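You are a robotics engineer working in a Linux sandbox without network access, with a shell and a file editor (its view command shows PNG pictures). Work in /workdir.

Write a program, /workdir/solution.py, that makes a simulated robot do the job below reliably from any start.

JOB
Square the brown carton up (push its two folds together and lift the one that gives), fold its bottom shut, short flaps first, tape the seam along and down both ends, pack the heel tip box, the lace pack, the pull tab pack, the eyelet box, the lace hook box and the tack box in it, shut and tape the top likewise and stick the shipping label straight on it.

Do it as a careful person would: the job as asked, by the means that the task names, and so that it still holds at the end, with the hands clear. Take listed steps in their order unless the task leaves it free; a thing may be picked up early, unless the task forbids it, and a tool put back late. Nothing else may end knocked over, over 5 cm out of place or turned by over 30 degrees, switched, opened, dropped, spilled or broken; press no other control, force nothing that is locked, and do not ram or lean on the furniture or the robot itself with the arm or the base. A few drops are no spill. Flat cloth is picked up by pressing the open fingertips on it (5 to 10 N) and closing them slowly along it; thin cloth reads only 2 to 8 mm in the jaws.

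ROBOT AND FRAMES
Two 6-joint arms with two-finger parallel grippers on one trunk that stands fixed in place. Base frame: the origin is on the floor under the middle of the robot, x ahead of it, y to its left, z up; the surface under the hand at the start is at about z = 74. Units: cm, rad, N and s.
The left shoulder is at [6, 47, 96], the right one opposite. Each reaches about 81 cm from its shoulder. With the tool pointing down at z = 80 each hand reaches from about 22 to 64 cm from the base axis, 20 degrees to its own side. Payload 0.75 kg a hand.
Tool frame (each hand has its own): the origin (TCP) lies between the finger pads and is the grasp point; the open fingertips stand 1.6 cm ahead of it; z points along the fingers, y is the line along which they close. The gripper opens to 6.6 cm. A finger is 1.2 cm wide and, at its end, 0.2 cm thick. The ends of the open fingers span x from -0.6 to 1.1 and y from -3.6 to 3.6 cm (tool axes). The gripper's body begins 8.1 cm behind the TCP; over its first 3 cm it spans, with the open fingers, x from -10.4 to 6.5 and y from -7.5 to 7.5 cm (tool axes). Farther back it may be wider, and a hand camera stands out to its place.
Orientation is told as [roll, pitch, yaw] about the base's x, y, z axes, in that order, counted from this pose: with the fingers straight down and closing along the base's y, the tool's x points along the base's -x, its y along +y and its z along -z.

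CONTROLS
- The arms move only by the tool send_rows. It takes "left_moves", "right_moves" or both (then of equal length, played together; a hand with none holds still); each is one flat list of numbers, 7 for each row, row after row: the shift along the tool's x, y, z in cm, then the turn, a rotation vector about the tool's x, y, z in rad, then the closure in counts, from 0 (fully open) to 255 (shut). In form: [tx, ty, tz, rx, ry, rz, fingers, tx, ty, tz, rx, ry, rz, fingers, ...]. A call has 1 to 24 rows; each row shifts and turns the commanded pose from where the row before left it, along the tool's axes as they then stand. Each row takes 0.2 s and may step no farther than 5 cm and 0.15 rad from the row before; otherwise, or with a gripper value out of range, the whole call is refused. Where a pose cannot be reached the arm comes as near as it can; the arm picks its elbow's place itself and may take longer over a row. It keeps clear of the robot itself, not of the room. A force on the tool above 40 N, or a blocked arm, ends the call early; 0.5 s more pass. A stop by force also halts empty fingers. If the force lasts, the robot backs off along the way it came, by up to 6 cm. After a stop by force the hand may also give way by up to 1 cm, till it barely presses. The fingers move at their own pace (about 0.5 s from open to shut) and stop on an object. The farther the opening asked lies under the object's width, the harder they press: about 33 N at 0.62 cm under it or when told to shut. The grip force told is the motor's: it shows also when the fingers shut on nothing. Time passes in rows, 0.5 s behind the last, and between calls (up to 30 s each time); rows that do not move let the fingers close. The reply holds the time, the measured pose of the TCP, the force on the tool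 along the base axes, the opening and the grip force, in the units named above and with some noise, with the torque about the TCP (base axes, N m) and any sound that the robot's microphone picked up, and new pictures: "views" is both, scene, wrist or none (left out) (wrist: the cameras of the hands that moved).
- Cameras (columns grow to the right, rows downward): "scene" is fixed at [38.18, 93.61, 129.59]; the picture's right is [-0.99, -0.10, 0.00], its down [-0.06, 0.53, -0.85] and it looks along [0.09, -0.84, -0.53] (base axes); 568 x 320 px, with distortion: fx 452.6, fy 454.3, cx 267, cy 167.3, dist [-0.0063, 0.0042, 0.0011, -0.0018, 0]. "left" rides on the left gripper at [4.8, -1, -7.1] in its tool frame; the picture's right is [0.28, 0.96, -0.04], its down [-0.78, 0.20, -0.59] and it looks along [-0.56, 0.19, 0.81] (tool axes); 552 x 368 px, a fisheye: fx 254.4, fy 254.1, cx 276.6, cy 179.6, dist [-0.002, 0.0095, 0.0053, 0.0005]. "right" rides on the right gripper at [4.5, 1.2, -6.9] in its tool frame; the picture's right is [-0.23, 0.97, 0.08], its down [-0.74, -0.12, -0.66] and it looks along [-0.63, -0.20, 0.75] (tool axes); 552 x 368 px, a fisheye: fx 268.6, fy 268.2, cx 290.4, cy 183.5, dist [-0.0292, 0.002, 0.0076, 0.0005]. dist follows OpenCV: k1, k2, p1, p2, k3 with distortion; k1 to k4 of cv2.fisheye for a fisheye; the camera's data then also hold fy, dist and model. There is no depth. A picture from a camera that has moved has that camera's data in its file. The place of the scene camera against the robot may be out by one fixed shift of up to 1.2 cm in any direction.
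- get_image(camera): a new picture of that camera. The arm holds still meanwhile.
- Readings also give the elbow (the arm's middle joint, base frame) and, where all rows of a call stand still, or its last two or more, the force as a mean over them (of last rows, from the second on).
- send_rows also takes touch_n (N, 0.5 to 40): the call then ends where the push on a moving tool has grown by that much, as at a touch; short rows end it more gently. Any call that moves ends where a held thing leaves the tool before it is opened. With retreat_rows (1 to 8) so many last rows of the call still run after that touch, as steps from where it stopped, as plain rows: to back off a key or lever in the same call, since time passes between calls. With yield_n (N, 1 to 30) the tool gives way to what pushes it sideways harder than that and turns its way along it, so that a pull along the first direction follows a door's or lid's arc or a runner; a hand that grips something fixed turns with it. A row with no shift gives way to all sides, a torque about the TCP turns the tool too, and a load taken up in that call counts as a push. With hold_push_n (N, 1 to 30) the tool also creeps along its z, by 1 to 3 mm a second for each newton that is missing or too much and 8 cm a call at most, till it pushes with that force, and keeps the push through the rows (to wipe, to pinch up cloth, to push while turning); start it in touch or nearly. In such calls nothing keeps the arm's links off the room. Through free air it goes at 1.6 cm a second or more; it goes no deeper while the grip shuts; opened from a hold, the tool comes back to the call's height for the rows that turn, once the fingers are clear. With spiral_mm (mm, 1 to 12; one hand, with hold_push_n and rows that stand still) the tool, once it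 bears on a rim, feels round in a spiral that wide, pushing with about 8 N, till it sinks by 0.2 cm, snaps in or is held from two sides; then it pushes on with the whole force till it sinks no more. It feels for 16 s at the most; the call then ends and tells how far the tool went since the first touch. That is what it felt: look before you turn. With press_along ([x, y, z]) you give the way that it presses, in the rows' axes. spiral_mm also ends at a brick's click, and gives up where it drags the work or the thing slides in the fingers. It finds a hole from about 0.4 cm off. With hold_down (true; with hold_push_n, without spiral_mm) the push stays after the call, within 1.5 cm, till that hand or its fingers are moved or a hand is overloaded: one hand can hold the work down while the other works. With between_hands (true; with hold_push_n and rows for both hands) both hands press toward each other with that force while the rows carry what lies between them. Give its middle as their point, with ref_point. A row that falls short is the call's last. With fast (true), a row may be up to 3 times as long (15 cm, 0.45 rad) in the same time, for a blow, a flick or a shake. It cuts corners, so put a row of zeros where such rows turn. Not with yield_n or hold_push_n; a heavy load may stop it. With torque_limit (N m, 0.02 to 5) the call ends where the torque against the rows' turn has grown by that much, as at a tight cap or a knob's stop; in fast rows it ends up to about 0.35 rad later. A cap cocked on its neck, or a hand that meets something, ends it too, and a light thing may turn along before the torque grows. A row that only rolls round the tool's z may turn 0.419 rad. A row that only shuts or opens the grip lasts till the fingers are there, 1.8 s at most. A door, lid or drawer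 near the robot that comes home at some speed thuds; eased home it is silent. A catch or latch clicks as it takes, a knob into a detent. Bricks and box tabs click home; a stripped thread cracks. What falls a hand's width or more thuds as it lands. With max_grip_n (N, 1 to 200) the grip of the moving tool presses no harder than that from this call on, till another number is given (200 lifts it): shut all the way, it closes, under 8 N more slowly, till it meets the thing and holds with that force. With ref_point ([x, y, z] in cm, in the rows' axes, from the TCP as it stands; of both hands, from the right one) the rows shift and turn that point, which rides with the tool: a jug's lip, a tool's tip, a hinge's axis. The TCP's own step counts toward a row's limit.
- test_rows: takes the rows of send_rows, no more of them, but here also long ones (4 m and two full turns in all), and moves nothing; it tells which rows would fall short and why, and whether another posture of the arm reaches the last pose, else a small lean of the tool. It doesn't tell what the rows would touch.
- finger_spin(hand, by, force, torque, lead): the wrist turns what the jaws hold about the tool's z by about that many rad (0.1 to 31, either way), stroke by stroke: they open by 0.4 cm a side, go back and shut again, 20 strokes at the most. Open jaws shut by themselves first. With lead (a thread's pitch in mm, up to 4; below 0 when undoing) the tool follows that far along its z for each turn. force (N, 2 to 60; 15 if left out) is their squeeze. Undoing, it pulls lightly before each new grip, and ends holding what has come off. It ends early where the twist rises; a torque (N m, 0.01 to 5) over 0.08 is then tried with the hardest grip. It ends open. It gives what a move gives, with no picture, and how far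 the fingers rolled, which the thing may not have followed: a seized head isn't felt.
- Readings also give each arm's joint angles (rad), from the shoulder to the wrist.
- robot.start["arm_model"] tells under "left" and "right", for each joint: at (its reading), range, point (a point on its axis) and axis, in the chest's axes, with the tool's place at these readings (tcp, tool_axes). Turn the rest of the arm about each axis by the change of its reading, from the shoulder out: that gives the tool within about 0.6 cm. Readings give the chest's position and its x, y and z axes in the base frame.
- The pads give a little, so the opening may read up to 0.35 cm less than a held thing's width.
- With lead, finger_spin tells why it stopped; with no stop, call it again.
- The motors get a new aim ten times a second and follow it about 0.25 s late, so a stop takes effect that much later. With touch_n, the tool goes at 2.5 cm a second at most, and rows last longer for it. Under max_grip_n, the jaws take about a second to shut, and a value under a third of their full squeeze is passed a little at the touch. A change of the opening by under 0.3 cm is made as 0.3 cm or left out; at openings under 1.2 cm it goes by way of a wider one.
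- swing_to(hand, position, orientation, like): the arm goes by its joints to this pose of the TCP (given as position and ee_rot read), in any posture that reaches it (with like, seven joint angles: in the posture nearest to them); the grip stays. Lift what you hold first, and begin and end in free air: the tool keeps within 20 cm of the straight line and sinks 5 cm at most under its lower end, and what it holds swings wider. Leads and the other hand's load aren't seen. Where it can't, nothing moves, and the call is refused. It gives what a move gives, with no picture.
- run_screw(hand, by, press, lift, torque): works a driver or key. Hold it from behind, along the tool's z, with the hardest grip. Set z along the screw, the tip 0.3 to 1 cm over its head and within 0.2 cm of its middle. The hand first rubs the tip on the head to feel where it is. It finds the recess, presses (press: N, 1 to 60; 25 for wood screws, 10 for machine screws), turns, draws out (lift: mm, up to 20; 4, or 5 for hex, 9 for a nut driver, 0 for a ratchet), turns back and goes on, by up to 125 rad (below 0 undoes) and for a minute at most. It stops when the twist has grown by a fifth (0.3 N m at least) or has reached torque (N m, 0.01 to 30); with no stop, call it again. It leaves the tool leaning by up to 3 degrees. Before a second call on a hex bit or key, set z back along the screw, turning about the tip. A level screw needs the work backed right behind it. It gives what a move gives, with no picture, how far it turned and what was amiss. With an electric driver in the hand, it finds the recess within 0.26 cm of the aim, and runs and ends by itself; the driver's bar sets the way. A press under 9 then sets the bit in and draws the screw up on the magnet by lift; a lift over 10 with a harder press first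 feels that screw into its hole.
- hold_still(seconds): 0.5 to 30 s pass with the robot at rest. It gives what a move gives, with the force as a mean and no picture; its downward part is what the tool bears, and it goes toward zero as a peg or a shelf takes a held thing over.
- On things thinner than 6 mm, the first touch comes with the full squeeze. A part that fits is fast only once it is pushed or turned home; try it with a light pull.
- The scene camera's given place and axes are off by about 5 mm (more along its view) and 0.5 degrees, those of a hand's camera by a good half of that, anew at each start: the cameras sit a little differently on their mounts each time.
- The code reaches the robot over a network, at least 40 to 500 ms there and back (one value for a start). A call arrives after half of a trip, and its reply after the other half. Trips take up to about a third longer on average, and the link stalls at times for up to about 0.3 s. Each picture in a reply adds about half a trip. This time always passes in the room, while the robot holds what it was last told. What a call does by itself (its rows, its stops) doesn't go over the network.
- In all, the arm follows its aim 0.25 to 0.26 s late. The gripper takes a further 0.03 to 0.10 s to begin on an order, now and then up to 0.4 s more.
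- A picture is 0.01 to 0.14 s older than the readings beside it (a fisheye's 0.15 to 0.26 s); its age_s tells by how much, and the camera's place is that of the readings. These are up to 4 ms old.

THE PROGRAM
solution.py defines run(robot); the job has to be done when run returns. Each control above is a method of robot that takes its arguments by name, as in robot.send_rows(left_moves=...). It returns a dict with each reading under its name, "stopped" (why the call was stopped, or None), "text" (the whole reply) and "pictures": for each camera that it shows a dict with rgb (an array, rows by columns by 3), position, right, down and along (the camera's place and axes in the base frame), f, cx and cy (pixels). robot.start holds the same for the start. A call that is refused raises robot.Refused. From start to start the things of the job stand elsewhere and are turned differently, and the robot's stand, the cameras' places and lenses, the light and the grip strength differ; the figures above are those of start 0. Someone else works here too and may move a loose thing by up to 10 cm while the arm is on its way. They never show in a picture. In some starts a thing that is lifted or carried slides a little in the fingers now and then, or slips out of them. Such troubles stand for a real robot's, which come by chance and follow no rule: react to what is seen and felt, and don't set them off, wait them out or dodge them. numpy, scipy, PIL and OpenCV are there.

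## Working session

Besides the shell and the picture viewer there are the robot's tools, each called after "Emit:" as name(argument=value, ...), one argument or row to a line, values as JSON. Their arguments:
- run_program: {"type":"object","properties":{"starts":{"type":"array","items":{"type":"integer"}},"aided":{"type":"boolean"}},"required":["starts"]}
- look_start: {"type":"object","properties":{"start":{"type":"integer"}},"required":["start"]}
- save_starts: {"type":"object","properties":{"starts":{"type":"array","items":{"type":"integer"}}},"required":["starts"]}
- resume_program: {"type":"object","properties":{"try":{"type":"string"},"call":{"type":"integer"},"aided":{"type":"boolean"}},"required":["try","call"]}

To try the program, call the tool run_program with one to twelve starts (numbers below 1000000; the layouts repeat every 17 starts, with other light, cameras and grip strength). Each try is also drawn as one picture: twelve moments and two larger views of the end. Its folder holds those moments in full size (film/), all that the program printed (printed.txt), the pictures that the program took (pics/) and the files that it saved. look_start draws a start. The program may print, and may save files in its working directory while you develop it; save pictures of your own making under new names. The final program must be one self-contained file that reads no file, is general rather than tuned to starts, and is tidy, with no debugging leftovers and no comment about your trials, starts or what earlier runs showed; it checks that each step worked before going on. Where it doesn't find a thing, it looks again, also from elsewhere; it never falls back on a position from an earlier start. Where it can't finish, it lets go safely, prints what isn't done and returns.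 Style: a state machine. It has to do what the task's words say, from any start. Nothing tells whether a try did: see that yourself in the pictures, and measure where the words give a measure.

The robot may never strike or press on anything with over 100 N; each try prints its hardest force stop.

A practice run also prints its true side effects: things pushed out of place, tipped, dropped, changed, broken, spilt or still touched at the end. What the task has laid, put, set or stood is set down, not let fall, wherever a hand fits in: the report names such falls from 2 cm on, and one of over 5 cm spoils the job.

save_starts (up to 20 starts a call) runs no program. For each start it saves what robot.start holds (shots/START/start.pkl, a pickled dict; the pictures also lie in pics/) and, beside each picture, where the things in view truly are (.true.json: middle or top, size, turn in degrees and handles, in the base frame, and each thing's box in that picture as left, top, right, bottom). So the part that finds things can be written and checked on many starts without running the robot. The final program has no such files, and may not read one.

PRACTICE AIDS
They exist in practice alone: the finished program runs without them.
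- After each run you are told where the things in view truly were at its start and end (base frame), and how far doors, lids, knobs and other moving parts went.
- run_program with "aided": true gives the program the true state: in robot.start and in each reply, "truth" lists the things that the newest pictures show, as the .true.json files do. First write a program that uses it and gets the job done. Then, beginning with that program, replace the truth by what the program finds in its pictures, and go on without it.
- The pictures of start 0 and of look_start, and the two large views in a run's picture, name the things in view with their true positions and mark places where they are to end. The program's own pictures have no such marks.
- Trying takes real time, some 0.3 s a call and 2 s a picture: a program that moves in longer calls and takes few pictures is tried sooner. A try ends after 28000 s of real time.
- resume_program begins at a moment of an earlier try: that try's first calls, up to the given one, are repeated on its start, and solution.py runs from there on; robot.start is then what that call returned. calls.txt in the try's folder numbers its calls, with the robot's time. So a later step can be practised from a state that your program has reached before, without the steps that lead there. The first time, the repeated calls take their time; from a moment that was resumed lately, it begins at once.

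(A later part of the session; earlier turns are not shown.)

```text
truly, parts that move: brown carton back bottom flap turns from 90 (shut) to 0 (open) degrees: 0 at the start, 0 to 90.3 on the way, 90.2 at the end; brown carton back wall turns from 90 (shut) to 0 (open) degrees: 178 at the start, 47.6 to 178 on the way, 92.3 at the end; brown carton front bottom flap turns from 90 (shut) to 0 (open) degrees: 0 at the start, -0.7 to 90.3 on the way, 90.2 at the end; brown carton left bottom flap turns from 90 (shut) to 0 (open) degrees: 0 at the start, -1.1 to 142.6 on the way, 89.9 at the end; brown carton left wall turns from 90 (shut) to 0 (open) degrees: 2 at the start, 2 to 132.4 on the way, 87.7 at the end; brown carton back top flap turns from 90 (shut) to 0 (open) degrees: 0 at the start, 0 to 0.5 on the way, 0.4 at the end; brown carton front top flap turns from 90 (shut) to 0 (open) degrees: 0 at the start, -0.2 to 2.9 on the way, 0.2 at the end; brown carton right bottom flap turns from 90 (shut) to 0 (open) degrees: -0 at the start, -1 to 144.4 on the way, 89.9 at the end
tape: the right arm does not get through
tape: the right arm does not get through
tape: the right arm does not get through
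tape: the right arm does not get through
tape: the right arm does not get through
let_go: the right arm does not get through
Not done: shutting and taping the bottom, packing the heel tip box, packing the lace pack, packing the pull tab pack, packing the eyelet box, packing the lace hook box, packing the tack box, shutting and taping the top, sticking the label on straight

start 361: the program ran to its end; ended at 2027 s after 783 calls; force stops 0; side effects: none; picture: runs/138_start361/film.png
truly, at the start (base frame, cm): brown carton middle [50.0, 11.5, 74.9], turned -107.0 degrees; heel tip box middle [67.0, 30.0, 77.1], turned 53.0 degrees; brown carton inside top [45.8, 12.8, 83.6], turned -107.0 degrees; lace pack middle [65.6, 40.6, 76.6], turned -86.0 degrees; pull tab pack middle [58.7, 31.2, 76.4], turned 83.0 degrees; eyelet box middle [57.4, 41.4, 76.9], turned -148.0 degrees; lace hook box middle [72.4, 41.0, 76.9], turned 9.0 degrees; tack box middle [75.5, 29.5, 76.8], turned 78.0 degrees; shipping label middle [66.8, -41.3, 82.2], turned -96.0 degrees; brown carton back bottom flap middle [36.0, -1.9, 75.9], turned to 0.0 degrees (shut 90.0, open 0.0); brown carton right bottom flap middle [35.3, -5.4, 75.2], turned to -0.0 degrees (shut 90.0, open 0.0); brown carton back wall middle [44.9, -4.8, 75.9], turned to 178.0 degrees (shut 90.0, open 0.0); brown carton back top flap middle [53.9, -7.6, 75.9], turned to 0.0 degrees (shut 90.0, open 0.0); brown carton front bottom flap middle [41.1, 14.3, 74.9], turned to 0.0 degrees (shut 90.0, open 0.0); brown carton left bottom flap middle [42.5, 17.5, 75.6], turned to 0.0 degrees (shut 90.0, open 0.0); brown carton left wall middle [51.1, 14.8, 75.6], turned to 2.0 degrees (shut 90.0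, open 0.0)
truly, at the end (base frame, cm): brown carton middle [48.8, 0.8, 80.0], turned -32.0 degrees; shipping label middle [42.4, -9.8, 85.2], turned -122.0 degrees; red tape gun middle [45.6, -33.2, 77.6], turned 31.0 degrees; brown carton back wall middle [40.0, -14.1, 80.0], turned to 91.2 degrees (shut 90.0, open 0.0); brown carton back top flap middle [42.3, -10.5, 85.0], turned to 90.2 degrees (shut 90.0, open 0.0); brown carton right top flap middle [51.1, -10.8, 84.6], turned to 90.0 degrees (shut 90.0, open 0.0); brown carton right wall middle [54.8, -13.1, 80.0], turned to 88.8 degrees (shut 90.0, open 0.0); label feeder middle [69.4, -41.5, 78.5], turned -96.0 degrees; spares board middle [66.2, 35.6, 75.0], turned 97.0 degrees; brown carton left top flap middle [37.8, -2.5, 84.6], turned to 90.0 degrees (shut 90.0, open 0.0); brown carton front top flap middle [46.6, -2.9, 85.0], turned to 90.2 degrees (shut 90.0, open 0.0)
truly, parts that move: brown carton back bottom flap turns from 90 (shut) to 0 (open) degrees: 0 at the start, 0 to 90.3 on the way, 90 at the end; brown carton right bottom flap turns from 90 (shut) to 0 (open) degrees: -0 at the start, -0.1 to 138.2 on the way, 89.7 at the end; brown carton back wall turns from 90 (shut) to 0 (open) degrees: 178 at the start, 48 to 178 on the way, 91.2 at the end; brown carton back top flap turns from 90 (shut) to 0 (open) degrees: 0 at the start, -3.7 to 90.6 on the way, 90.2 at the end; brown carton front bottom flap turns from 90 (shut) to 0 (open) degrees: 0 at the start, -1.5 to 90.3 on the way, 90 at the end; brown carton left bottom flap turns from 90 (shut) to 0 (open) degrees: 0 at the start, 0 to 143.6 on the way, 89.7 at the end; brown carton left wall turns from 90 (shut) to 0 (open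) degrees: 2 at the start, 2 to 132 on the way, 88.8 at the end; brown carton right top flap turns from 90 (shut) to 0 (open) degrees: -0 at the start, -0.1 to 125.3 on the way, 90 at the end
tape: the tape does not run along the seam and down both ends
pack: stopped in row 4 (left hand): the held thing left the tool; the commanded pose is now the measured one
shut_short_flaps: the hands have no room to work
shut_short_flaps: the hands have no room to work

start 362: the program ran to its end; ended at 1423 s after 529 calls; force stops 0; side effects: none; picture: runs/138_start362/film.png
truly, at the start (base frame, cm): brown carton middle [42.7, 4.2, 74.4], turned -98.0 degrees; heel tip box middle [54.4, 40.7, 76.5], turned 25.0 degrees; brown carton inside top [38.3, 4.8, 83.1], turned -98.0 degrees; lace pack middle [43.9, 37.4, 76.0], turned -160.0 degrees; pull tab pack middle [56.5, 32.9, 75.9], turned 22.0 degrees; eyelet box middle [52.6, 47.8, 76.2], turned 138.0 degrees; lace hook box middle [44.2, 29.9, 76.2], turned -51.0 degrees; tack box middle [41.1, 43.4, 76.2], turned -111.0 degrees; shipping label middle [76.8, -35.9, 81.7], turned -56.0 degrees; spares board middle [48.4, 38.0, 74.5], turned -160.0 degrees; brown carton back bottom flap middle [31.0, -11.3, 75.4], turned to 0.0 degrees (shut 90.0, open 0.0); brown carton front bottom flap middle [33.4, 5.5, 74.4], turned to 0.0 degrees (shut 90.0, open 0.0); brown carton back wall middle [40.3, -12.6, 75.4], turned to 178.0 degrees (shut 90.0, open 0.0); brown carton left bottom flap middle [34.3, 8.9, 75.1], turned to 0.0 degrees (shut 90.0, open 0.0); brown carton left wall middle [43.2, 7.7, 75.1], turned to 2.0 degrees (shut 90.0, open 0.0); brown carton back top flap middle [49.6,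 -14.0, 75.4], turned to 0.0 degrees (shut 90.0, open 0.0)
truly, at the end (base frame, cm): brown carton middle [44.5, -1.2, 79.5], turned -30.0 degrees; shipping label middle [38.2, -11.2, 84.7], turned -120.0 degrees; spares board middle [48.4, 38.0, 74.5], turned -160.0 degrees; red tape gun middle [53.3, -36.1, 77.1], turned 44.0 degrees; brown carton back top flap middle [38.1, -12.5, 84.5], turned to 90.2 degrees (shut 90.0, open 0.0); brown carton back wall middle [35.9, -16.3, 79.5], turned to 90.7 degrees (shut 90.0, open 0.0); brown carton right top flap middle [47.0, -12.7, 84.1], turned to 90.0 degrees (shut 90.0, open 0.0); brown carton right wall middle [50.7, -14.9, 79.5], turned to 89.3 degrees (shut 90.0, open 0.0); brown carton back bottom flap middle [38.1, -12.5, 74.4], turned to 90.0 degrees (shut 90.0, open 0.0); brown carton front top flap middle [42.3, -4.9, 84.5], turned to 90.2 degrees (shut 90.0, open 0.0); brown carton left top flap middle [33.4, -4.7, 84.1], turned to 90.0 degrees (shut 90.0, open 0.0)
truly, parts that move: brown carton back bottom flap turns from 90 (shut) to 0 (open) degrees: 0 at the start, 0 to 90.3 on the way, 90 at the end; brown carton front bottom flap turns from 90 (shut) to 0 (open) degrees: 0 at the start, 0 to 90.3 on the way, 90 at the end; brown carton back wall turns from 90 (shut) to 0 (open) degrees: 178 at the start, 48.4 to 178 on the way, 90.7 at the end; brown carton left bottom flap turns from 90 (shut) to 0 (open) degrees: 0 at the start, -0.7 to 141.9 on the way, 89.7 at the end; brown carton left wall turns from 90 (shut) to 0 (open) degrees: 2 at the start, 2 to 131.6 on the way, 89.3 at the end; brown carton back top flap turns from 90 (shut) to 0 (open) degrees: 0 at the start, -1.5 to 90.3 on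 the way, 90.2 at the end; brown carton right wall turns from 90 (shut) to 0 (open) degrees: 2 at the start, 2 to 90 on the way, 89.3 at the end; brown carton right top flap turns from 90 (shut) to 0 (open) degrees: -0 at the start, -0 to 121.3 on the way, 90 at the end

start 363: the program ran to its end; ended at 1172 s after 520 calls; force stops 0; side effects: none; picture: runs/138_start363/film.png
truly, at the start (base frame, cm): brown carton middle [34.5, 18.2, 73.8], turned -72.0 degrees; heel tip box middle [35.0, 46.7, 75.9], turned -81.0 degrees; brown carton inside top [30.3, 16.8, 82.5], turned -72.0 degrees; lace pack middle [43.7, 48.0, 75.6], turned -6.0 degrees; pull tab pack middle [33.4, 55.6, 75.4], turned -150.0 degrees; eyelet box middle [45.6, 57.7, 75.6], turned 49.0 degrees; lace hook box middle [45.3, 40.2, 75.6], turned 60.0 degrees; tack box middle [35.0, 39.5, 75.6], turned -3.0 degrees; shipping label middle [64.0, -24.4, 81.2], turned -61.0 degrees; brown carton back bottom flap middle [30.7, -0.8, 74.8], turned to 0.0 degrees (shut 90.0, open 0.0); brown carton back wall middle [39.7, 2.0, 74.8], turned to 178.0 degrees (shut 90.0, open 0.0); brown carton front bottom flap middle [25.6, 15.3, 73.8], turned to 0.0 degrees (shut 90.0, open 0.0); brown carton left bottom flap middle [24.9, 18.8, 74.5], turned to 0.0 degrees (shut 90.0, open 0.0); brown carton left wall middle [33.4, 21.5, 74.5], turned to 2.0 degrees (shut 90.0, open 0.0); brown carton back top flap middle [48.6, 4.9, 74.8], turned to 0.0 degrees (shut 90.0, open 0.0); brown carton front top flap middle [43.4, 21.0, 73.8], turned to 0.0 degrees (shut 90.0, open 0.0)
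truly, at the end (base frame, cm): brown carton middle [48.0, 7.2, 78.9], turned -28.0 degrees; shipping label middle [42.2, -3.8, 84.1], turned -117.0 degrees; spares board middle [39.6, 48.1, 74.0], turned -1.0 degrees; red tape gun middle [38.5, -29.9, 76.6], turned 77.0 degrees; brown carton back wall middle [40.1, -8.3, 78.9], turned to 90.9 degrees (shut 90.0, open 0.0); brown carton back top flap middle [42.1, -4.5, 83.9], turned to 90.2 degrees (shut 90.0, open 0.0); brown carton left top flap middle [37.1, 3.1, 83.6], turned to 90.0 degrees (shut 90.0, open 0.0); label feeder middle [66.3, -23.1, 77.4], turned -61.0 degrees
truly, parts that move: brown carton back bottom flap turns from 90 (shut) to 0 (open) degrees: 0 at the start, 0 to 90.3 on the way, 90 at the end; brown carton back wall turns from 90 (shut) to 0 (open) degrees: 178 at the start, 48 to 178 on the way, 90.9 at the end; brown carton front bottom flap turns from 90 (shut) to 0 (open) degrees: 0 at the start, -1.2 to 90.3 on the way, 90 at the end; brown carton left bottom flap turns from 90 (shut) to 0 (open) degrees: 0 at the start, 0 to 142.9 on the way, 89.7 at the end; brown carton left wall turns from 90 (shut) to 0 (open) degrees: 2 at the start, 2 to 132 on the way, 89.1 at the end; brown carton back top flap turns from 90 (shut) to 0 (open) degrees: 0 at the start, -3 to 90.6 on the way, 90.2 at the end; brown carton front top flap turns from 90 (shut) to 0 (open) degrees: 0 at the start, -2.3 to 90.3 on the way, 90.2 at the end; brown carton left top flap turns from 90 (shut) to 0 (open) degrees: 0 at the start, 0 to 122.3 on the way, 90 at the end

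start 364: the program ran to its end; ended at 1314 s after 559 calls; force stops 1, the hardest at 40 N; side effects: none; picture: runs/138_start364/film.png
truly, at the start (base frame, cm): brown carton middle [42.8, -1.3, 73.6], turned -71.0 degrees; heel tip box middle [50.0, 27.8, 75.8], turned 80.0 degrees; brown carton inside top [38.6, -2.8, 82.2], turned -71.0 degrees; lace pack middle [43.2, 35.3, 75.3], turned -54.0 degrees; pull tab pack middle [42.0, 23.4, 75.1], turned 147.0 degrees; eyelet box middle [46.8, 41.9, 75.5], turned 34.0 degrees; lace hook box middle [35.5, 29.6, 75.5], turned -12.0 degrees; tack box middle [56.1, 33.9, 75.4], turned 58.0 degrees; shipping label middle [76.2, -35.3, 80.9], turned -49.0 degrees; brown carton left bottom flap middle [33.2, -0.9, 74.3], turned to 0.0 degrees (shut 90.0, open 0.0); brown carton front bottom flap middle [33.9, -4.4, 73.6], turned to 0.0 degrees (shut 90.0, open 0.0); brown carton left wall middle [41.7, 2.0, 74.3], turned to 2.0 degrees (shut 90.0, open 0.0); brown carton back bottom flap middle [39.5, -20.4, 74.6], turned to 0.0 degrees (shut 90.0, open 0.0); brown carton back wall middle [48.3, -17.4, 74.6], turned to 178.0 degrees (shut 90.0, open 0.0); brown carton right bottom flap middle [41.0, -23.6, 73.9], turned to -0.0 degrees (shut 90.0, open 0.0); brown carton left top flap middle [50.2, 4.9, 74.3], turned to 0.0 degrees (shut 90.0, open 0.0)
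truly, at the end (base frame, cm): brown carton middle [44.3, -1.2, 78.6], turned -28.0 degrees; shipping label middle [38.4, -12.1, 83.9], turned -118.0 degrees; spares board middle [44.9, 32.3, 73.7], turned 138.0 degrees; red tape gun middle [53.2, -37.6, 76.3], turned -8.0 degrees; brown carton back top flap middle [38.7, -12.9, 83.7], turned to 90.2 degrees (shut 90.0, open 0.0); brown carton back wall middle [36.6, -16.7, 78.6], turned to 92.1 degrees (shut 90.0, open 0.0); brown carton right top flap middle [47.4, -12.8, 83.3], turned to 90.0 degrees (shut 90.0, open 0.0); brown carton right wall middle [51.2, -14.7, 78.6], turned to 88.0 degrees (shut 90.0, open 0.0); brown carton back bottom flap middle [38.7, -12.9, 73.6], turned to 90.0 degrees (shut 90.0, open 0.0); brown carton left top flap middle [33.6, -5.1, 83.3], turned to 90.0 degrees (shut 90.0, open 0.0); brown carton front top flap middle [42.3, -5.0, 83.7], turned to 90.2 degrees (shut 90.0, open 0.0)
truly, parts that move: brown carton left bottom flap turns from 90 (shut) to 0 (open) degrees: 0 at the start, -0.2 to 142.6 on the way, 89.7 at the end; brown carton front bottom flap turns from 90 (shut) to 0 (open) degrees: 0 at the start, 0 to 90.3 on the way, 90 at the end; brown carton left wall turns from 90 (shut) to 0 (open) degrees: 2 at the start, 2 to 96.9 on the way, 87.9 at the end; brown carton back bottom flap turns from 90 (shut) to 0 (open) degrees: 0 at the start, 0 to 90.3 on the way, 90 at the end; brown carton back wall turns from 90 (shut) to 0 (open) degrees: 178 at the start, 47.3 to 178 on the way, 92.1 at the end; brown carton right bottom flap turns from 90 (shut) to 0 (open) degrees: -0 at the start, -2.1 to 144.3 on the way, 89.7 at the end; brown carton left top flap turns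 from 90 (shut) to 0 (open) degrees: 0 at the start, 0 to 121.9 on the way, 90 at the end; brown carton right wall turns from 90 (shut) to 0 (open) degrees: 2 at the start, 2 to 132.7 on the way, 88 at the end

start 365: the program ran to its end; ended at 1445 s after 604 calls; force stops 0; side effects: none; picture: runs/138_start365/film.png
truly, at the start (base frame, cm): brown carton middle [43.1, -5.7, 74.8], turned -76.0 degrees; heel tip box middle [51.2, 27.6, 77.0], turned -154.0 degrees; brown carton inside top [38.8, -6.7, 83.4], turned -76.0 degrees; lace pack middle [60.8, 33.3, 76.5], turned 24.0 degrees; pull tab pack middle [48.0, 36.4, 76.3], turned 0.0 degrees; eyelet box middle [52.6, 19.5, 76.8], turned 25.0 degrees; lace hook box middle [62.3, 26.0, 76.8], turned 16.0 degrees; tack box middle [58.5, 41.5, 76.7], turned 172.0 degrees; shipping label middle [77.7, -36.2, 82.1], turned -86.0 degrees; brown carton left bottom flap middle [33.6, -4.4, 75.4], turned to 0.0 degrees (shut 90.0, open 0.0); brown carton front bottom flap middle [34.0, -7.9, 74.8], turned to 0.0 degrees (shut 90.0, open 0.0); brown carton left wall middle [42.3, -2.2, 75.4], turned to 2.0 degrees (shut 90.0, open 0.0); spares board middle [55.3, 31.1, 74.9], turned 19.0 degrees; brown carton back bottom flap middle [38.0, -24.4, 75.7], turned to 0.0 degrees (shut 90.0, open 0.0); brown carton left top flap middle [51.0, -0.1, 75.4], turned to 0.0 degrees (shut 90.0, open 0.0); brown carton right bottom flap middle [39.2, -27.7, 75.1], turned to -0.0 degrees (shut 90.0, open 0.0)
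truly, at the end (base frame, cm): brown carton middle [48.4, 0.8, 79.8], turned -33.0 degrees; shipping label middle [41.8, -9.9, 85.1], turned -123.0 degrees; red tape gun middle [54.6, -42.6, 77.5], turned -12.0 degrees; spares board middle [55.3, 31.1, 74.9], turned 19.0 degrees; brown carton back wall middle [39.4, -14.1, 79.8], turned to 91.8 degrees (shut 90.0, open 0.0); brown carton back top flap middle [41.8, -10.4, 84.9], turned to 90.2 degrees (shut 90.0, open 0.0); brown carton right top flap middle [50.5, -11.0, 84.5], turned to 90.0 degrees (shut 90.0, open 0.0); brown carton right wall middle [54.1, -13.3, 79.8], turned to 88.2 degrees (shut 90.0, open 0.0); brown carton back bottom flap middle [41.8, -10.4, 74.8], turned to 90.0 degrees (shut 90.0, open 0.0); brown carton left top flap middle [37.4, -2.3, 84.5], turned to 90.0 degrees (shut 90.0, open 0.0)
truly, parts that move: brown carton left bottom flap turns from 90 (shut) to 0 (open) degrees: 0 at the start, -0.9 to 142.6 on the way, 89.7 at the end; brown carton front bottom flap turns from 90 (shut) to 0 (open) degrees: 0 at the start, -0.6 to 90.3 on the way, 90 at the end; brown carton left wall turns from 90 (shut) to 0 (open) degrees: 2 at the start, 2 to 95.8 on the way, 88.2 at the end; brown carton back bottom flap turns from 90 (shut) to 0 (open) degrees: 0 at the start, 0 to 90.3 on the way, 90 at the end; brown carton left top flap turns from 90 (shut) to 0 (open) degrees: 0 at the start, 0 to 117.8 on the way, 90 at the end; brown carton right bottom flap turns from 90 (shut) to 0 (open) degrees: -0 at the start, -1.2 to 144.8 on the way, 89.7 at the end; brown carton right wall turns from 90 (shut) to 0 (open) degrees: 2 at the start, 2 to 131.7 on the way, 88.2 at the end; brown carton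 back wall turns from 90 (shut) to 0 (open) degrees: 178 at the start, 48.3 to 178 on the way, 91.8 at the end
pack: stopped in row 3 (left hand): the held thing left the tool; the commanded pose is now the measured one
```

```bash
cd /workdir && cp solution.py old/final_138.py && cp -r src old/src19 && ls runs/138_start360 && ls runs/138_start360/pics | tail -20 && tail -60 runs/138_start360/calls.txt | cut -c1-260
```

```text
calls.txt
film
film.png
pics
printed.txt
solution.py
291_scene.json
291_scene.png
293_right.json
293_right.png
296_scene.json
296_scene.png
302_left.json
302_left.png
303_right.json
303_right.png
304_scene.json
304_scene.png
307_right.json
307_right.png
318_left.json
318_left.png
320_left.json
320_left.png
323_scene.json
323_scene.png
286 608.2 s send_rows
287 608.3 s get_image
288 610.9 s send_rows
289 611.7 s send_rows
290 612.5 s send_rows
291 613.3 s send_rows
292 614.1 s send_rows
293 614.8 s send_rows
294 615.6 s send_rows
295 617.1 s send_rows
296 617.9 s send_rows
297 619.8 s send_rows
298 621.7 s send_rows
299 624.3 s send_rows
300 625.9 s send_rows
301 627.9 s send_rows
302 629.7 s send_rows
303 631.5 s send_rows
304 632.8 s send_rows
305 638.3 s send_rows
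306 639.9 s send_rows
307 640.7 s send_rows
308 641.5 s send_rows
309 642.3 s send_rows
310 644.5 s send_rows
311 646.9 s send_rows
312 649.5 s send_rows
313 654.1 s send_rows
314 658.9 s send_rows
315 660.2 s send_rows
316 661.1 s send_rows
317 662.1 s send_rows
318 662.9 s send_rows
319 664.5 s send_rows
320 666.1 s send_rows
321 670.7 s send_rows
322 673.9 s send_rows
323 677.1 s send_rows
324 678.2 s send_rows
325 681.7 s send_rows
326 684.7 s send_rows
327 685.5 s swing_to
328 686.8 s send_rows
329 687.7 s swing_to
330 688.9 s send_rows
331 689.7 s swing_to
332 690.9 s send_rows
333 691.8 s swing_to
334 692.9 s send_rows
335 693.8 s swing_to
336 695.0 s send_rows
337 695.8 s swing_to
338 697.0 s send_rows
339 697.9 s swing_to
340 699.0 s send_rows
341 699.9 s swing_to
342 701.1 s send_rows
343 701.9 s swing_to
344 705.4 s send_rows
345 708.5 s send_rows
```

View /workdir/runs/138_start360/film.png

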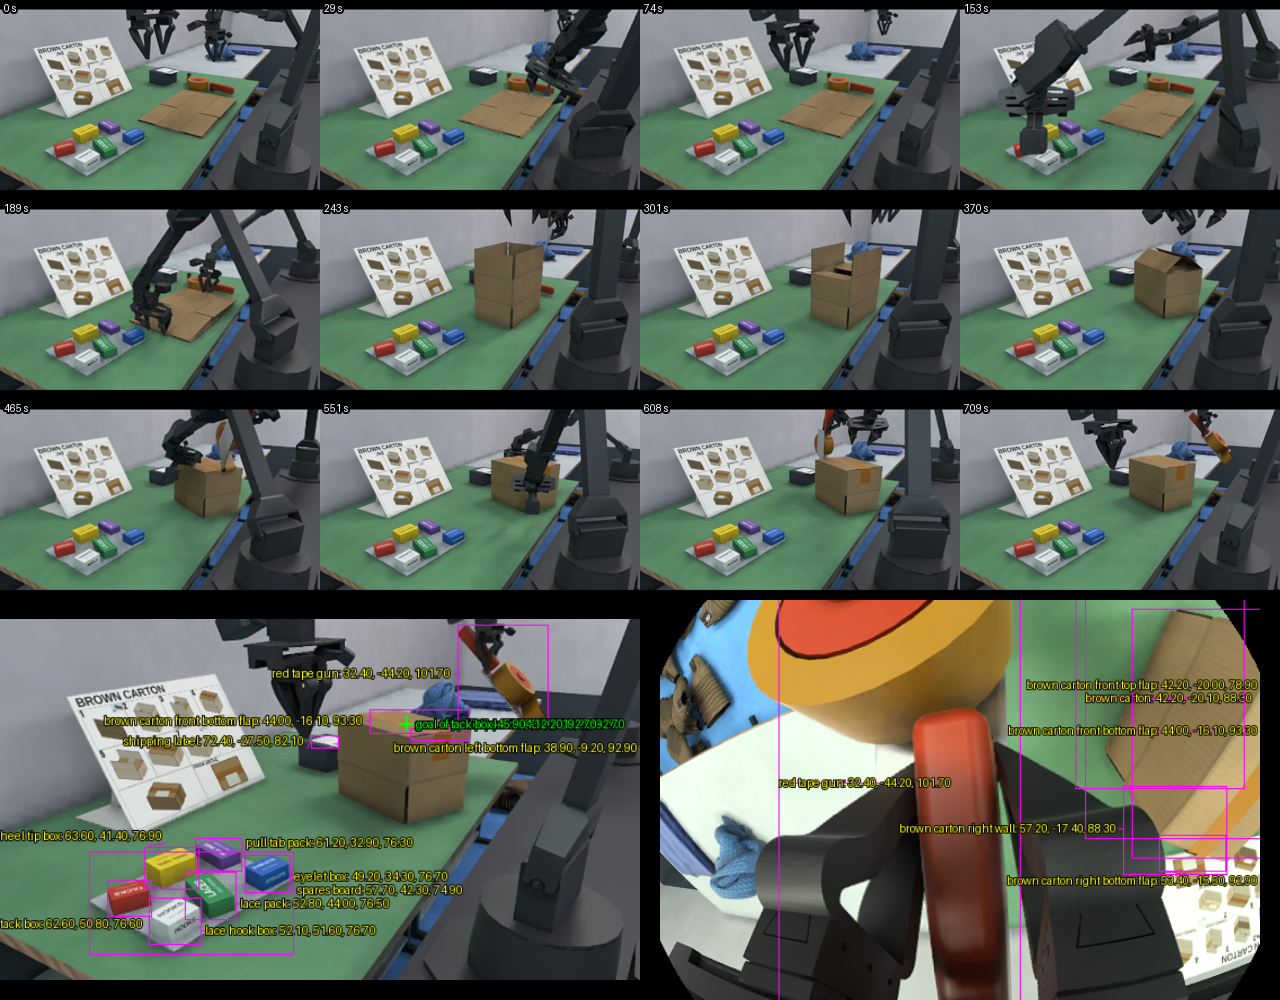

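```bash
cd /workdir && cat src/c_motion.py
```

```text
# ---- Moving the arms ----

TIP = 1.6
OPEN, SHUT = 0, 255


def tips(point, R, x=0.0, y=0.0):
    """Tool pose that puts the fingertips, or a spot beside them, at this point."""
    return Pose(np.asarray(point, float) - R @ (x, y, TIP), R)


def gap(width):
    """Closure that gives this opening."""
    return float(np.clip(255 * (1 - width / 6.6), 0, 255))


class Setback(Exception):
    """A step did not go as it should."""


class Arm:
    """One arm: where it truly is, where it is meant to be, and what it has been told."""
    FRICTION = vec(2.7, 10.0, 4.5, 3.2, 5.0, 3.8) / 1000
    BINDING = vec(0, 1.5, 0.7, 0, 0, 0) / 1000
    SAG = vec(0, 3.25, 1.7, 13, 8, 8) / 1000
    LINK_RADII = (4.2, 4.0, 3.5, 3.5, 3.0, 3.0, 4.5, 4.5, 3.5, 3.5)

    def __init__(self, side, start):
        self.side = side
        self.link = Linkage(side, np.add(start["chest position"], start["arm_model"][side]["point"][1]))
        self.offsets = np.zeros(6)
        self.grip = OPEN
        self.barred, self.stalls = [], 0
        self.carry()
        self.read(start)
        self.rebase()

    def carry(self, balls=np.zeros((0, 4)), mass=(0, (0, 0, 0)), up=None):
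        """Note what the hand holds: its shape, its mass and middle, and the side of it that has to stay up."""
        self.load, self.mass, self.load_up = balls, mass, up

    def read(self, reply):
        self.reading = joints_read(reply, self.side)
        self.force = np.array(reply[self.side + "_contact_force"], float)
        self.width = reply[self.side + "_width"]

    @property
    def q(self):
        return self.reading + self.offsets

    @property
    def pose(self):
        return self.link.frames(self.q)[2]

    @property
    def goal(self):
        return self.link.frames(self.goal_q)[2]

    @property
    def state(self):
        return self.goal_q, self.drift, self.grip, self.told

    def rebase(self):
        self.goal_q = self.q
        self.drift, self.trim = np.zeros(6), np.zeros(6)
        self.told = self.order(self.q, self.drift)

    def lead(self, q, drift):
        """How far the soft joints have to be asked beyond q to come to rest there."""
        weight = self.link.weight(q, self.mass)
        return (self.FRICTION + self.BINDING * np.abs(weight)) * drift - self.SAG * weight

    def order(self, q, drift):
        return self.link.frames(q - self.offsets + self.lead(q, drift) + self.trim)[2]

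    def balls(self, q, width=None, loaded=True):
        """Middles and radii of the balls of hand, load and links, for each of the postures."""
        elbow, wrist, R = self.link.sweep(np.asarray(q))
        own = np.vstack([hand_balls(self.side, self.width if width is None else width), self.load[:None if loaded else 0], (-0.7, 0, -16, 3.8)])
        hand = wrist[..., None, :] + (own[:, :3] + (0, 0, Linkage.HAND)) @ np.swapaxes(R, -1, -2)
        links = [wrist + (elbow - wrist) * s for s in np.linspace(0, 1, 7)]
        links += [elbow + (self.link.shoulder - elbow) * s for s in (0.2, 0.4, 0.6)]
        return np.concatenate([hand, np.stack(links, -2)], -2), np.r_[own[:, 3], self.LINK_RADII]

    def leg(self, q0, target, n):
        """Joint angles of n steps to a pose (in a straight line) or to a posture."""
        if isinstance(target, Pose):
            start, steps = self.link.frames(q0)[2], [q0]
            for i in range(n):
                steps.append(self.link.nearest(start.toward(target, (i + 1) / n), steps[-1]))
            return steps[1:]
        return [q0 + (target - q0) * (i + 1) / n for i in range(n)]

    def leg_rows(self, q0, target, pace):
        steps = [q0] + self.leg(q0, target, 8)
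        poses = [self.link.frames(q)[2] for q in steps]
        length = sum(norm(b.p - a.p) for a, b in zip(poses, poses[1:]))
        angle = sum(norm(turn_of(a.R.T @ b.R)) for a, b in zip(poses, poses[1:]))
        joints = np.abs(np.diff(steps, axis=0)).sum(0).max()
        return max(1, math.ceil(max(length / pace, angle / min(0.125, 0.05 + 0.04 * pace), joints / 0.25) - 1e-3))

    def stretch(self, q):
        return max(self.link.span(q) - 54, 0)

    def step_rows(self, before, after):
        """Into how many rows a step is cut. On a stretched arm the joints' friction can trip the force limit; from then on it creeps there."""
        step = before[3].inv() * after[3]
        creeping = min(self.stalls, 4) * self.stretch(after[0]) * abs(after[0][1] - before[0][1]) / 0.025
        return 1 + int(max(norm(step.p) / 4.9, norm(turn_of(step.R)) / 0.148, creeping))


class Body:
    """Both arms and the calls that move them."""
    OUT_OF_REACH = "a pose is out of reach"

    def __init__(self, robot):
        self.robot = robot
        self.arms = {side: Arm(side, robot.start) for side in SIDES}
        self.left, self.right = self.arms["left"], self.arms["right"]
        self.reply, self.heard, self.halt = robot.start, "", None

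    def take(self, reply):
        self.reply = reply
        for arm in self.arms.values():
            arm.read(reply)

    def move(self, ways, pace=2.0, **options):
        """Play a list of stages for each arm: a pose, a posture or None (stay), alone or paired with a closure."""
        tracks = {arm: [arm.state] for arm in ways}
        for i in range(max(map(len, ways.values()))):
            stages = {}
            for arm, way in ways.items():
                q, _, grip, _ = tracks[arm][-1]
                stage = way[i] if i < len(way) else None
                target, grip = stage if isinstance(stage, tuple) else (stage, grip)
                stages[arm] = q, q if target is None else target, grip
            n = max(arm.leg_rows(q, target, pace) for arm, (q, target, _) in stages.items())
            for arm, (q0, target, grip) in stages.items():
                for q in arm.leg(q0, target, n):
                    before, drift = tracks[arm][-1][:2]
                    drift = np.clip(drift + (q - before) / 0.003, -1, 1)
                    tracks[arm].append((q, drift, grip, arm.order(q, drift)))
        return self.play(tracks, options, 2 * (pace <= 2 or any(arm.stretch(row[0]) for arm in ways for row in tracks[arm])))

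    def play(self, tracks, options, again):
        """Send the tracks as rows; after a stop by force they are taken up again so many times."""
        rows = []
        for i in range(1, len(next(iter(tracks.values())))):
            steps = {arm: track[i - 1:i + 1] for arm, track in tracks.items()}
            n = max(arm.step_rows(*step) for arm, step in steps.items())
            rows += [{arm: (a[0] + (b[0] - a[0]) * s, b[1], b[2], a[3].toward(b[3], s)) for arm, (a, b) in steps.items()}
                     for s in np.arange(1, n + 1) / n]
        size = math.ceil(len(rows) / math.ceil(len(rows) / 24))
        for first in range(0, len(rows), size):
            moves = {arm.side + "_moves": [] for arm in tracks}
            for row in rows[first:first + size]:
                for arm, state in row.items():
                    step = arm.told.inv() * state[3]
                    arm.goal_q, arm.drift, arm.grip, arm.told = state
                    moves[arm.side + "_moves"] += [float(v) for v in (*step.p, *turn_of(step.R), arm.grip)]
            self.take(self.robot.send_rows(**moves, **options))
            text = self.reply["text"]
            self.heard += text + "\n"
            self.halt = self.reply["stopped"] or ("out of reach" in text and self.OUT_OF_REACH)
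            if self.halt:
                row = re.search(r"stopped in row (\d+)", text)
                meant = {arm: arm.state for arm in self.arms.values()}
                for arm in meant:
                    arm.barred += [arm.q] * (arm.side + " hand out of reach" in text)
                    arm.stalls += arm.stretch(arm.q) > 0 and "(%s hand): the force" % arm.side in text
                    self.anchor(arm)
                if not (again and row and "force" in self.halt):
                    return False
                rest = [{**meant, **row} for row in rows[first + max(int(row[1]) - 2, 0):]]
                return self.play({arm: [arm.state] + [row[arm] for row in rest] for arm in meant}, options, again - 1)
        return True

    def anchor(self, arm):
        """Rows are relative, and a stop changes what both arms are told: tell an arm its own pose, so that this is known."""
        arm.rebase()
        angles = Rotation.from_matrix(arm.told.R @ FINGERS_DOWN).as_euler("xyz")
        with contextlib.suppress(self.robot.Refused):
            self.take(self.robot.swing_to(hand=arm.side, position=arm.told.p.tolist(), orientation=angles.tolist(),
                                          like=self.reply[arm.side + "_joint angles"]))

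    def settle(self, arm, within=0.15):
        """Correct what is left between the goal and the true pose, unless the hand is blocked. Tells whether it is free."""
        for _ in range(3):
            if within < norm(arm.goal.p - arm.pose.p) < 1.15:
                error = arm.goal_q - arm.q
                told = arm.link.nearest(arm.told, arm.reading) + arm.offsets
                back = (error * arm.drift < 0) & (np.abs(error) > 0.002)
                arm.drift = np.where(back, np.sign(error), arm.drift)
                arm.trim = np.where(back, arm.trim, told + error * (np.abs(error) > 0.001) - arm.goal_q - arm.lead(arm.goal_q, arm.drift))
                self.move({arm: [None]})
        return norm(arm.goal.p - arm.pose.p) < 1.0
```

```bash
cd /workdir && cat src/d_plan.py; cat mk.sh; cat exp/all.py; cat exp/rc3.py
```

```text
# ---- Planning ----

# The robot's own platform and shoulders.
FRAME = [(Pose((-10, 0, 63.3)), (30, 62, 20)), (Pose((6, 47, 88)), (8.8, 8, 10)), (Pose((6, -47, 88)), (8.8, 8, 10))]


def ball_gaps(a, ra, b, rb):
    """Least gap between two sets of balls."""
    d = (a ** 2).sum(-1)[..., None] + (b ** 2).sum(-1)[..., None, :] - 2 * a @ np.swapaxes(b, -1, -2)
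    return (np.sqrt(np.maximum(d, 0)) - ra[:, None] - rb).min((-1, -2))


class Space:
    """What one arm has to keep clear of: things, the work (which its finger ends and load may touch) and the other arm."""
    LEVER = vec(55, 55, 45, 22, 24, 12)

    def __init__(self, arm, things, work=(), other=None, width=None):
        self.arm, self.other, self.width = arm, other, width
        self.things, self.work = Boxes(list(things) + FRAME), Boxes(work)

    def clearance(self, q):
        c, r = self.arm.balls(q, self.width)
        links = len(Arm.LINK_RADII)
        free = (self.things.distance(c[..., :-1, :]) - r[:-1]).min(-1)
        body = np.r_[FINGER_ENDS:len(r) - links - 1 - len(self.arm.load), len(r) - links - 1:len(r)]
        free = np.minimum(free, (self.work.distance(c[..., body, :]) - r[body]).min(-1))
        free = np.minimum(free, ball_gaps(c[..., :-links - 1, :], r[:-links - 1], c[..., 2 - links:, :], r[2 - links:]))
        if self.other is not None:
            free = np.minimum(free, ball_gaps(c, r, *self.other) - 0.5)
        if self.arm.load_up is not None:
            free = np.minimum(free, 12 + 40 * (self.arm.link.sweep(q)[2] @ self.arm.load_up)[..., 2])
        return free

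    def rate(self, ways, bias=0.0, margin=2.0):
        """Cost of each way (equally long lists of poses) in its better posture, and the joint angles along it."""
        link = self.arm.link
        q = link.solve(np.array([[a.p for a in way] for way in ways]), np.array([[a.R for a in way] for way in ways]))
        q = np.unwrap(q, axis=2)
        slack = link.slack(q - self.arm.offsets).min(-1)
        bend = np.abs(q[..., 4]).min(-1)
        jump = np.abs(np.diff(q[..., 3], axis=2, prepend=q[..., :1, 3])).max(-1)
        cost = bias + 30 * np.maximum(0.25 - slack, 0) ** 2 + 15 * np.maximum(0.5 - bend, 0) ** 2
        cost = cost + 0.03 * np.abs(q[:, :, 0] - self.arm.goal_q).sum(-1) + 0.1 * (q[:, :, 0, 4] < 0)
        cost += (np.maximum(link.span(q).max(-1) + 4 * self.arm.mass[0] - 54.5, 0) / 2.4) ** 2
        cost += sum(8 * (np.abs(q - barred).max(-1).min(-1) < 0.15) for barred in self.arm.barred)
        cost[(slack < 0.03) | (bend < 0.17) | (jump > 1.3)] = np.inf
        usable = np.isfinite(cost)
        if usable.any():
            free = self.clearance(q[usable]).min(-1)
            cost[usable] += 4 * (np.maximum(margin - free, 0) / margin) ** 2 + 20 * np.maximum(-free, 0)
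        best, each = cost.argmin(0), np.arange(len(ways))
        return cost[best, each], q[best, each]

    def route(self, start, end, margin=2.0):
        """Postures that lead from start to end through free air."""
        ends = self.clearance(np.array([start, end]))
        span = lambda a, b: np.linalg.norm((a - b) * self.LEVER, axis=-1)

        def reached(a, b):
            line = np.linspace(a, b, int(span(a, b) / 1.2) + 2)
            need = np.minimum(ends[0] + 0.04 * span(line, start), ends[1] + 0.04 * span(line, end)) - 0.15
            blocked = np.flatnonzero(self.clearance(line) < np.minimum(need, margin))
            return (line[max(blocked[0] - 2, 0)], False) if len(blocked) else (b, True)

        def branch(tree, i):
            return [] if i < 0 else branch(tree, tree[1][i]) + [tree[0][i]]

        def grow(tree, toward):
            i = int(span(np.array(tree[0]), toward).argmin())
            q, whole = reached(tree[0][i], toward)
            tree[0].append(q)
            tree[1].append(i)
            return q, whole

        if reached(start, end)[1]:
            return [end]
        chance = np.random.default_rng(0)
        low = np.maximum(Linkage.LOW + 0.2, (-0.9, -1.2, 0.95, -3, -1.6, -3))
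        high = np.minimum(Linkage.HIGH - 0.2, (1.7, 1.0, 2.7, 3, 1.9, 3))
        trees, found = (([start], [-1]), ([end], [-1])), []
        for n in range(900):
            spread = vec(0.4, 0.4, 0.4, 0.6, 0.6, 0.8) * min(0.5 + n / 60, 2.5)
            toward = start + (end - start) * chance.uniform(0, 1) + spread * (chance.normal(size=6) - (0, 0.7, 0.2, 0, 0, 0))
            if grow(trees[1 - n % 2], grow(trees[n % 2], np.clip(toward, low, high))[0])[1]:
                path = branch(trees[0], len(trees[0][0]) - 1) + branch(trees[1], len(trees[1][0]) - 1)[-2::-1]
                found.append(self.shorten(path, lambda a, b: reached(a, b)[1]))
            if len(found) >= 4 or (found and n > 100):
                return min(found, key=lambda path: span(np.array(path[1:]), np.array(path[:-1])).sum())[1:]
        raise Setback("the %s arm finds no free way" % self.arm.side)

    @staticmethod
    def shorten(path, open_between):
        for _ in range(3):
            i = 1
            while i < len(path) - 1:
                if open_between(path[i - 1], path[i + 1]):
                    del path[i]
                    continue
                nearer = 0.7 * path[i] + 0.15 * (path[i - 1] + path[i + 1])
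                if open_between(path[i - 1], nearer) and open_between(nearer, path[i + 1]):
                    path[i] = nearer
                i += 1
        return path


class Plan:
    """A way (a list of poses) for one hand or for each of the two, with the joint angles along it and what it costs."""

    def __init__(self, cost, ways, angles, choice=0, width=6.6):
        self.cost, self.ways, self.angles, self.choice, self.width = cost, ways, angles, choice, width

    def __lt__(self, other):
        return self.cost < other.cost

    def join(self, other, width):
        """This plan played together with one for the other hand."""
        angles = {**self.angles, **other.angles}
        apart = ball_gaps(*(part for arm, q in angles.items() for part in arm.balls(q, width))).min()
        crowding = max(2.5 - apart, 0) ** 2 + 20 * max(0.5 - apart, 0)
        return Plan(self.cost + other.cost + crowding, {**self.ways, **other.ways}, angles, self.choice, width)
#!/bin/bash
# mk.sh exp/x.py [run_dir call]...
cd /workdir; cat src/[a-h]_*.py exp/dev.py $1 > solution.py; shift
if [ -n "$1" ]; then python3 - "$@" >> solution.py <<'PY'
import pickle,base64,sys
a=sys.argv[1:]
print('RESUME=',[base64.b64encode(pickle.load(open('runs/%s/states.pkl'%d,'rb'))[int(n)]) for d,n in zip(a[::2],a[1::2])])
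PY
fi
python3 -c "import ast;ast.parse(open('solution.py').read())"
def main(d): d.run()
def main(d):
    for a in d.arms.values(): a.read(d.reply); a.stalls=0
    d.hold_gun(gun_grasp()); d.things.pop('gun'); d.taped={BOTTOM}
    for a in d.arms.values(): d.anchor(a); a.grip=SHUT
    d.pic('scene','left','right'); d.carton=d.true_carton(); print(describe(d.carton))
    d.right.stalls=1
    d.roll(d.NEAR_HALF[-1]); d.show('back'); print(d.right.link.span(d.right.q))
    d.go({d.left:[d.left.goal.moved(4*UP)]})
    d.put_gun_back()
```

```bash
cd /workdir && cat src/f_work.py
```

```text
# ---- Working and looking ----

class Worker(Body):
    """The arms in the room: what stands where, and planned moves among it."""

    def __init__(self, robot):
        super().__init__(robot)
        self.table = 74.0
        self.outline = None
        self.carton = None
        self.things = {}
        self.setbacks = 0

    @property
    def limit(self):
        """The highest cost of a plan that is carried out; after setbacks a tighter one will do."""
        return 14 + 4 * self.setbacks

    @staticmethod
    def check(holds, complaint):
        if not holds:
            raise Setback(complaint)

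    def other(self, arm):
        return self.right if arm is self.left else self.left

    def space(self, arm, touch=(), without=(), width=None, other=None, extra=()):
        """The room for one arm, with the other one in a posture; the parts of the carton go by their numbers."""
        groups = dict(self.things, extra=extra, table=[(Pose((60, 0, self.table - 10)), (60, 90, 10))])
        groups.update({k: [part] for k, part in enumerate(self.carton.boxes().parts if self.carton else ())})
        named = lambda name, names: name in names or (isinstance(name, int) and "carton" in names)
        parts = lambda touched: [part for name, group in groups.items() for part in group
                                 if not named(name, without) and named(name, touch) == touched]
        return Space(arm, parts(False), parts(True), None if other is None else self.other(arm).balls(other), width)

    def rated(self, arm, ways, bias=0.0, margin=2.0, **room):
        cost, q = self.space(arm, **room).rate(ways, np.asarray(bias), margin)
        return [Plan(cost[i], {arm: way}, {arm: q[i]}, i, room.get("width")) for i, way in enumerate(ways)]

    def plan(self, arm, ways, bias=0.0, **room):
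        """The best of these ways for one hand."""
        return min(self.rated(arm, ways, bias, **room))

    def plan_both(self, ways, bias=0.0, arms=None, **room):
        """The best of these ways for both hands, each a list of pairs of poses."""
        first, second = (self.rated(arm, [[pair[i] for pair in way] for way in ways], np.divide(bias, 2), **room)
                         for i, arm in enumerate(arms or self.arms.values()))
        return self.best_together(zip(first, second), room["width"])

    def plan_each(self, ways, **room):
        """The best way for each hand out of its own, such that the two keep apart."""
        return self.best_together(itertools.product(*(sorted(self.rated(arm, own, **room))[:20] for arm, own in ways.items())), room["width"])

    @staticmethod
    def best_together(pairs, width):
        best = Plan(math.inf, {}, {})
        for first, second in sorted(pairs, key=lambda pair: pair[0].cost + pair[1].cost):
            if first.cost + second.cost < best.cost:
                best = min(best, first.join(second, width))
        return best

    def begin(self, plan, *grips, pace=4.0):
        """Bring the hands to where a plan begins, and a hand that has no part in it out of the way."""
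        self.check(plan.cost < self.limit, "the hands have no room to work")
        for arm, q in plan.angles.items():
            idle = self.other(arm)
            if idle not in plan.angles and ball_gaps(*arm.balls(q), *idle.balls(idle.goal_q)).min() < 5:
                self.park(idle)
        self.travel({arm: q[0] for arm, q in plan.angles.items()}, *grips, pace=pace)

    def follow(self, plan, first, last=None, **options):
        self.go({arm: way[first:last] for arm, way in plan.ways.items()}, **options)

    def press(self, pushes, force, give):
        """Move each hand on in its direction till it bears with this force, or its arm gives by so much."""
        for _ in range(6):
            steps = {arm: min((force + arm.force @ way) / 25, give + (arm.pose.p - arm.goal.p) @ way) for arm, way in pushes.items()}
            if max(steps.values()) > 0.12:
                self.go({arm: [arm.goal.moved(step * pushes[arm])] for arm, step in steps.items() if step > 0.12})
        print("   pressed", [(round(-arm.force @ way), round((arm.goal.p - arm.pose.p) @ way, 1)) for arm, way in pushes.items()])

    @staticmethod
    def pressed_on(plan, here, last):
        """The ways of a plan from here on, as far off it as pressing has brought the hands."""
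        return {arm: [pose.moved(arm.goal.p - way[here].p) for pose in way[here:last]] for arm, way in plan.ways.items()}

    def go(self, ways, **options):
        if not self.move(ways, **options):
            raise Setback(self.halt)

    def wait(self, seconds):
        self.take(self.robot.hold_still(seconds=seconds))

    def set_grip(self, arms, grip, **options):
        self.go({arm: [(None, grip), None, None] for arm in arms}, **options)

    def travel(self, goals, *grips, pace=4.0):
        """Bring arms to their postures through free air, and set their fingers on the way."""
        grips = dict(zip(goals, itertools.cycle(grips or [arm.grip for arm in goals])))

        def route(arm, other):
            space = self.space(arm, width=max(arm.width, 6.6 * (1 - grips[arm] / 255)), other=other)
            return [arm.goal_q] + space.route(arm.goal_q, goals[arm])

        def swept(arm, path):
            middles, radii = arm.balls(np.vstack([np.linspace(a, b, 8) for a, b in zip(path, path[1:])]), 6.6)
            return middles[:, ::2].reshape(-1, 3), np.tile(radii[::2], len(middles))

        def arrives(paths, again=2):
            for arm in paths:
                arm.trim = np.zeros(6)
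            ways = {arm: [(stage, grips[arm]) for q in path[1:] for stage in (q, None)] for arm, path in paths.items()}
            self.check(self.move(ways, pace=pace) or self.halt == self.OUT_OF_REACH, self.halt)
            for arm in paths:
                if np.abs(arm.q - goals[arm]).max() > 0.15 or norm(arm.pose.p - arm.link.frames(goals[arm])[2].p) > 1:
                    print("   astray", arm.side, arm.q - goals[arm])
                    self.anchor(arm)
                    self.check(again, "the %s arm does not get through" % arm.side)
                    arrives({arm: route(arm, self.other(arm).goal_q)}, again - 1)

        room = lambda arm: ball_gaps(*arm.balls(goals[arm]), *self.other(arm).balls(self.other(arm).goal_q))
        order = sorted(goals, key=room, reverse=True)
        if len(goals) == 2:
            paths = {arm: route(arm, None) for arm in goals}
            if ball_gaps(*swept(self.left, paths[self.left]), *swept(self.right, paths[self.right])) > 5:
                return arrives(paths)
            if room(order[0]) < 2:
                self.park(order[1])
        for arm in order:
            arrives({arm: route(arm, self.other(arm).goal_q)})

    def park(self, *arms):
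        self.travel({arm: arm.link.postures(Pose(arm.link.shoulder * (1, 0.9, 1) + (30, 0, 8), aim(0, 90)))[0] for arm in arms})


class Watcher(Worker):
    """Looking: where to look from, and what the pictures tell of the room."""

    def __init__(self, robot):
        super().__init__(robot)
        self.eyes = {"left": Eye(self.left), "right": Eye(self.right), "scene": Eye()}
        self.taped = set()
        self.doubts = []

    def pictures(self, *names):
        return [View(self.robot.get_image(camera=name)["pictures"][name], self.eyes[name], self.arms.values()) for name in names]

    def glances(self, arm, target, away, dips=(25, 40, 55, 70, 85), other=None):
        """Postures in which the hand's camera has a free view of a place: their costs, angles and lines of sight."""
        s = arm.link.sign
        gaze, eye = axes(vec(-0.27, -0.13 * s, 0.95), x=vec(1, 0, 0)).T, vec(4.65, 1.1 * s, -7)
        lines = [aim(heading, dip) for dip in dips for heading in np.arange(0, 360, 22 / math.cos(rad(min(dip, 76))))]
        frames = [(line @ rz(roll), away * far) for line in lines for roll in np.arange(10) * math.pi / 5 for far in (0.85, 1, 1.25)]
        sight, far = np.array([R[:, 2] for R, _ in frames]), np.array([d for _, d in frames])
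        space = self.space(arm, width=6.6, other=self.other(arm).goal_q if other is None else other)
        cost, q = space.rate([[Pose(target - R[:, 2] * d - R @ gaze @ eye, R @ gaze)] for R, d in frames], 2 * np.abs(far / away - 1), 4.0)
        between = target - sight[:, None] * (far[:, None] * np.linspace(0.2, 1, 6))[..., None]
        cost += 3 * (ball_gaps(between, np.full(6, 3.0), *space.other) < 0)
        return cost, q[:, 0], sight

    def look(self, *wishes):
        """Pictures by the hands' cameras; a wish is (arm, place, about how far from it, about what line of sight)."""
        goals = {}
        for arm, target, away, sight in wishes:
            other = goals.get(self.other(arm), self.other(arm).goal_q * (len(wishes) == 1))
            cost, q, lines = self.glances(arm, np.asarray(target, float), away, other=other)
            cost += 8 * (1 - lines @ unit(sight)) + 0.15 * np.abs(q - arm.goal_q).sum(1)
            self.check(cost.min() < 25, "the %s hand finds no place to look from" % arm.side)
            goals[arm] = q[cost.argmin()]
        self.travel(goals, OPEN)
        return self.pictures(*(arm.side for arm in goals))

    def look_round(self, arm, target, count=8):
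        """Pictures of a place from postures that are as unlike as can be."""
        self.park(self.other(arm))
        cost, q, _ = self.glances(arm, target, 33, (40, 55, 70, 85))
        q, chosen, views = q[cost < max(2.0, np.sort(cost)[20])], [arm.goal_q], []
        for _ in range(count):
            chosen.append(q[np.min([np.linalg.norm((q - c) * (2, 2, 2, 1, 1.3, 0.6), axis=1) for c in chosen], 0).argmax()])
        del chosen[0]
        while chosen:
            self.travel({arm: chosen.pop(int(np.argmin([np.abs(c - arm.goal_q).sum() for c in chosen])))})
            views += self.pictures(arm.side)
        return views

    def search(self, name, arm, place, away, finder, views=()):
        """Find a thing in the pictures at hand, or else in new ones of a place and from round about it. Gives its pose and size."""
        views = list(views)
        for spot in [None] * bool(views) + [vec(x, y, 0) for x, y in ((0, 0), (-1, -1), (1, 1), (-1, 1), (1, -1))]:
            if spot is not None:
                views += self.look((arm, place + 7 * spot, away * (1 + norm(spot) / 6), 0.3 * spot - UP))
            for view in views:
                view.hide(self.carton.boxes())
            sure, pose, scale = finder(views)
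            print("   search", name, sure, pose.p)
            if sure > 0.45:
                return pose, scale
        raise Setback("the %s is not to be found" % name)

    def confirm(self, name, arm, pose, parts, tint, needed=0.25):
        """Make sure that a thing has not been moved while the hand was on its way to it. Gives how far off it is seen."""
        sure, seen, _ = locate(self.pictures(arm.side), parts, tint, [(0, pose)], (0.5, 0.5, 0.08, 0.1, 0.02))
        off = (seen(parts[0][0].p) - pose(parts[0][0].p)) * (1, 1, 0)
        print("   confirm", name, sure, seen.p - pose.p, yaw_of(seen) - yaw_of(pose))
        self.check(sure > needed - 0.07 * self.setbacks and norm(off) < 0.9 + 0.2 * self.setbacks, "the %s is no longer where it was" % name)
        return off * (sure > 0.65)

    def see_carton(self, views=()):
        """Find the carton anew, about as it is believed to be or else as it may have been left. Gives the pictures."""
        views, expected = list(views), dict.fromkeys([self.carton] + self.doubts)
        for swing in (0, 35):
            if swing or not views:
                views += self.look(*((arm, self.carton.middle(), 36 + swing / 5, aim(arm.link.sign * (45 + swing), 50 + swing / 2)[:, 2])
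                                     for arm in self.arms.values() if not len(arm.load))) + self.pictures("scene")
            shifts = carton_shifts(views, self.carton) if swing else [(0, 0, 0)]
            fit, carton, _ = max(((*fit_carton(views, carton, self.taped, shift), carton is not self.carton) for shift in shifts for carton in expected),
                                 key=lambda found: found[0].share - 0.12 * found[2])
            print("   carton share %.2f" % fit.share)
            if fit.share > (0.56 if swing else 0.62):
                self.carton, self.doubts = carton, [carton]
                return views
        raise Setback("the carton is not to be made out")

    def confirm_carton(self):
        """Make sure that the carton has not been moved while the hands were on their way."""
        for names in (["scene"], SIDES):
            fit = Fit(self.pictures(*names), lambda x: self.carton.at(*x).boxes(), self.carton.site(), (0.2, 0.2, 0.02), CARDBOARD, slip=0.7)
            if fit.run(5, 3).share > 0.45:
                return
        raise Setback("the carton is no longer where it was")
```

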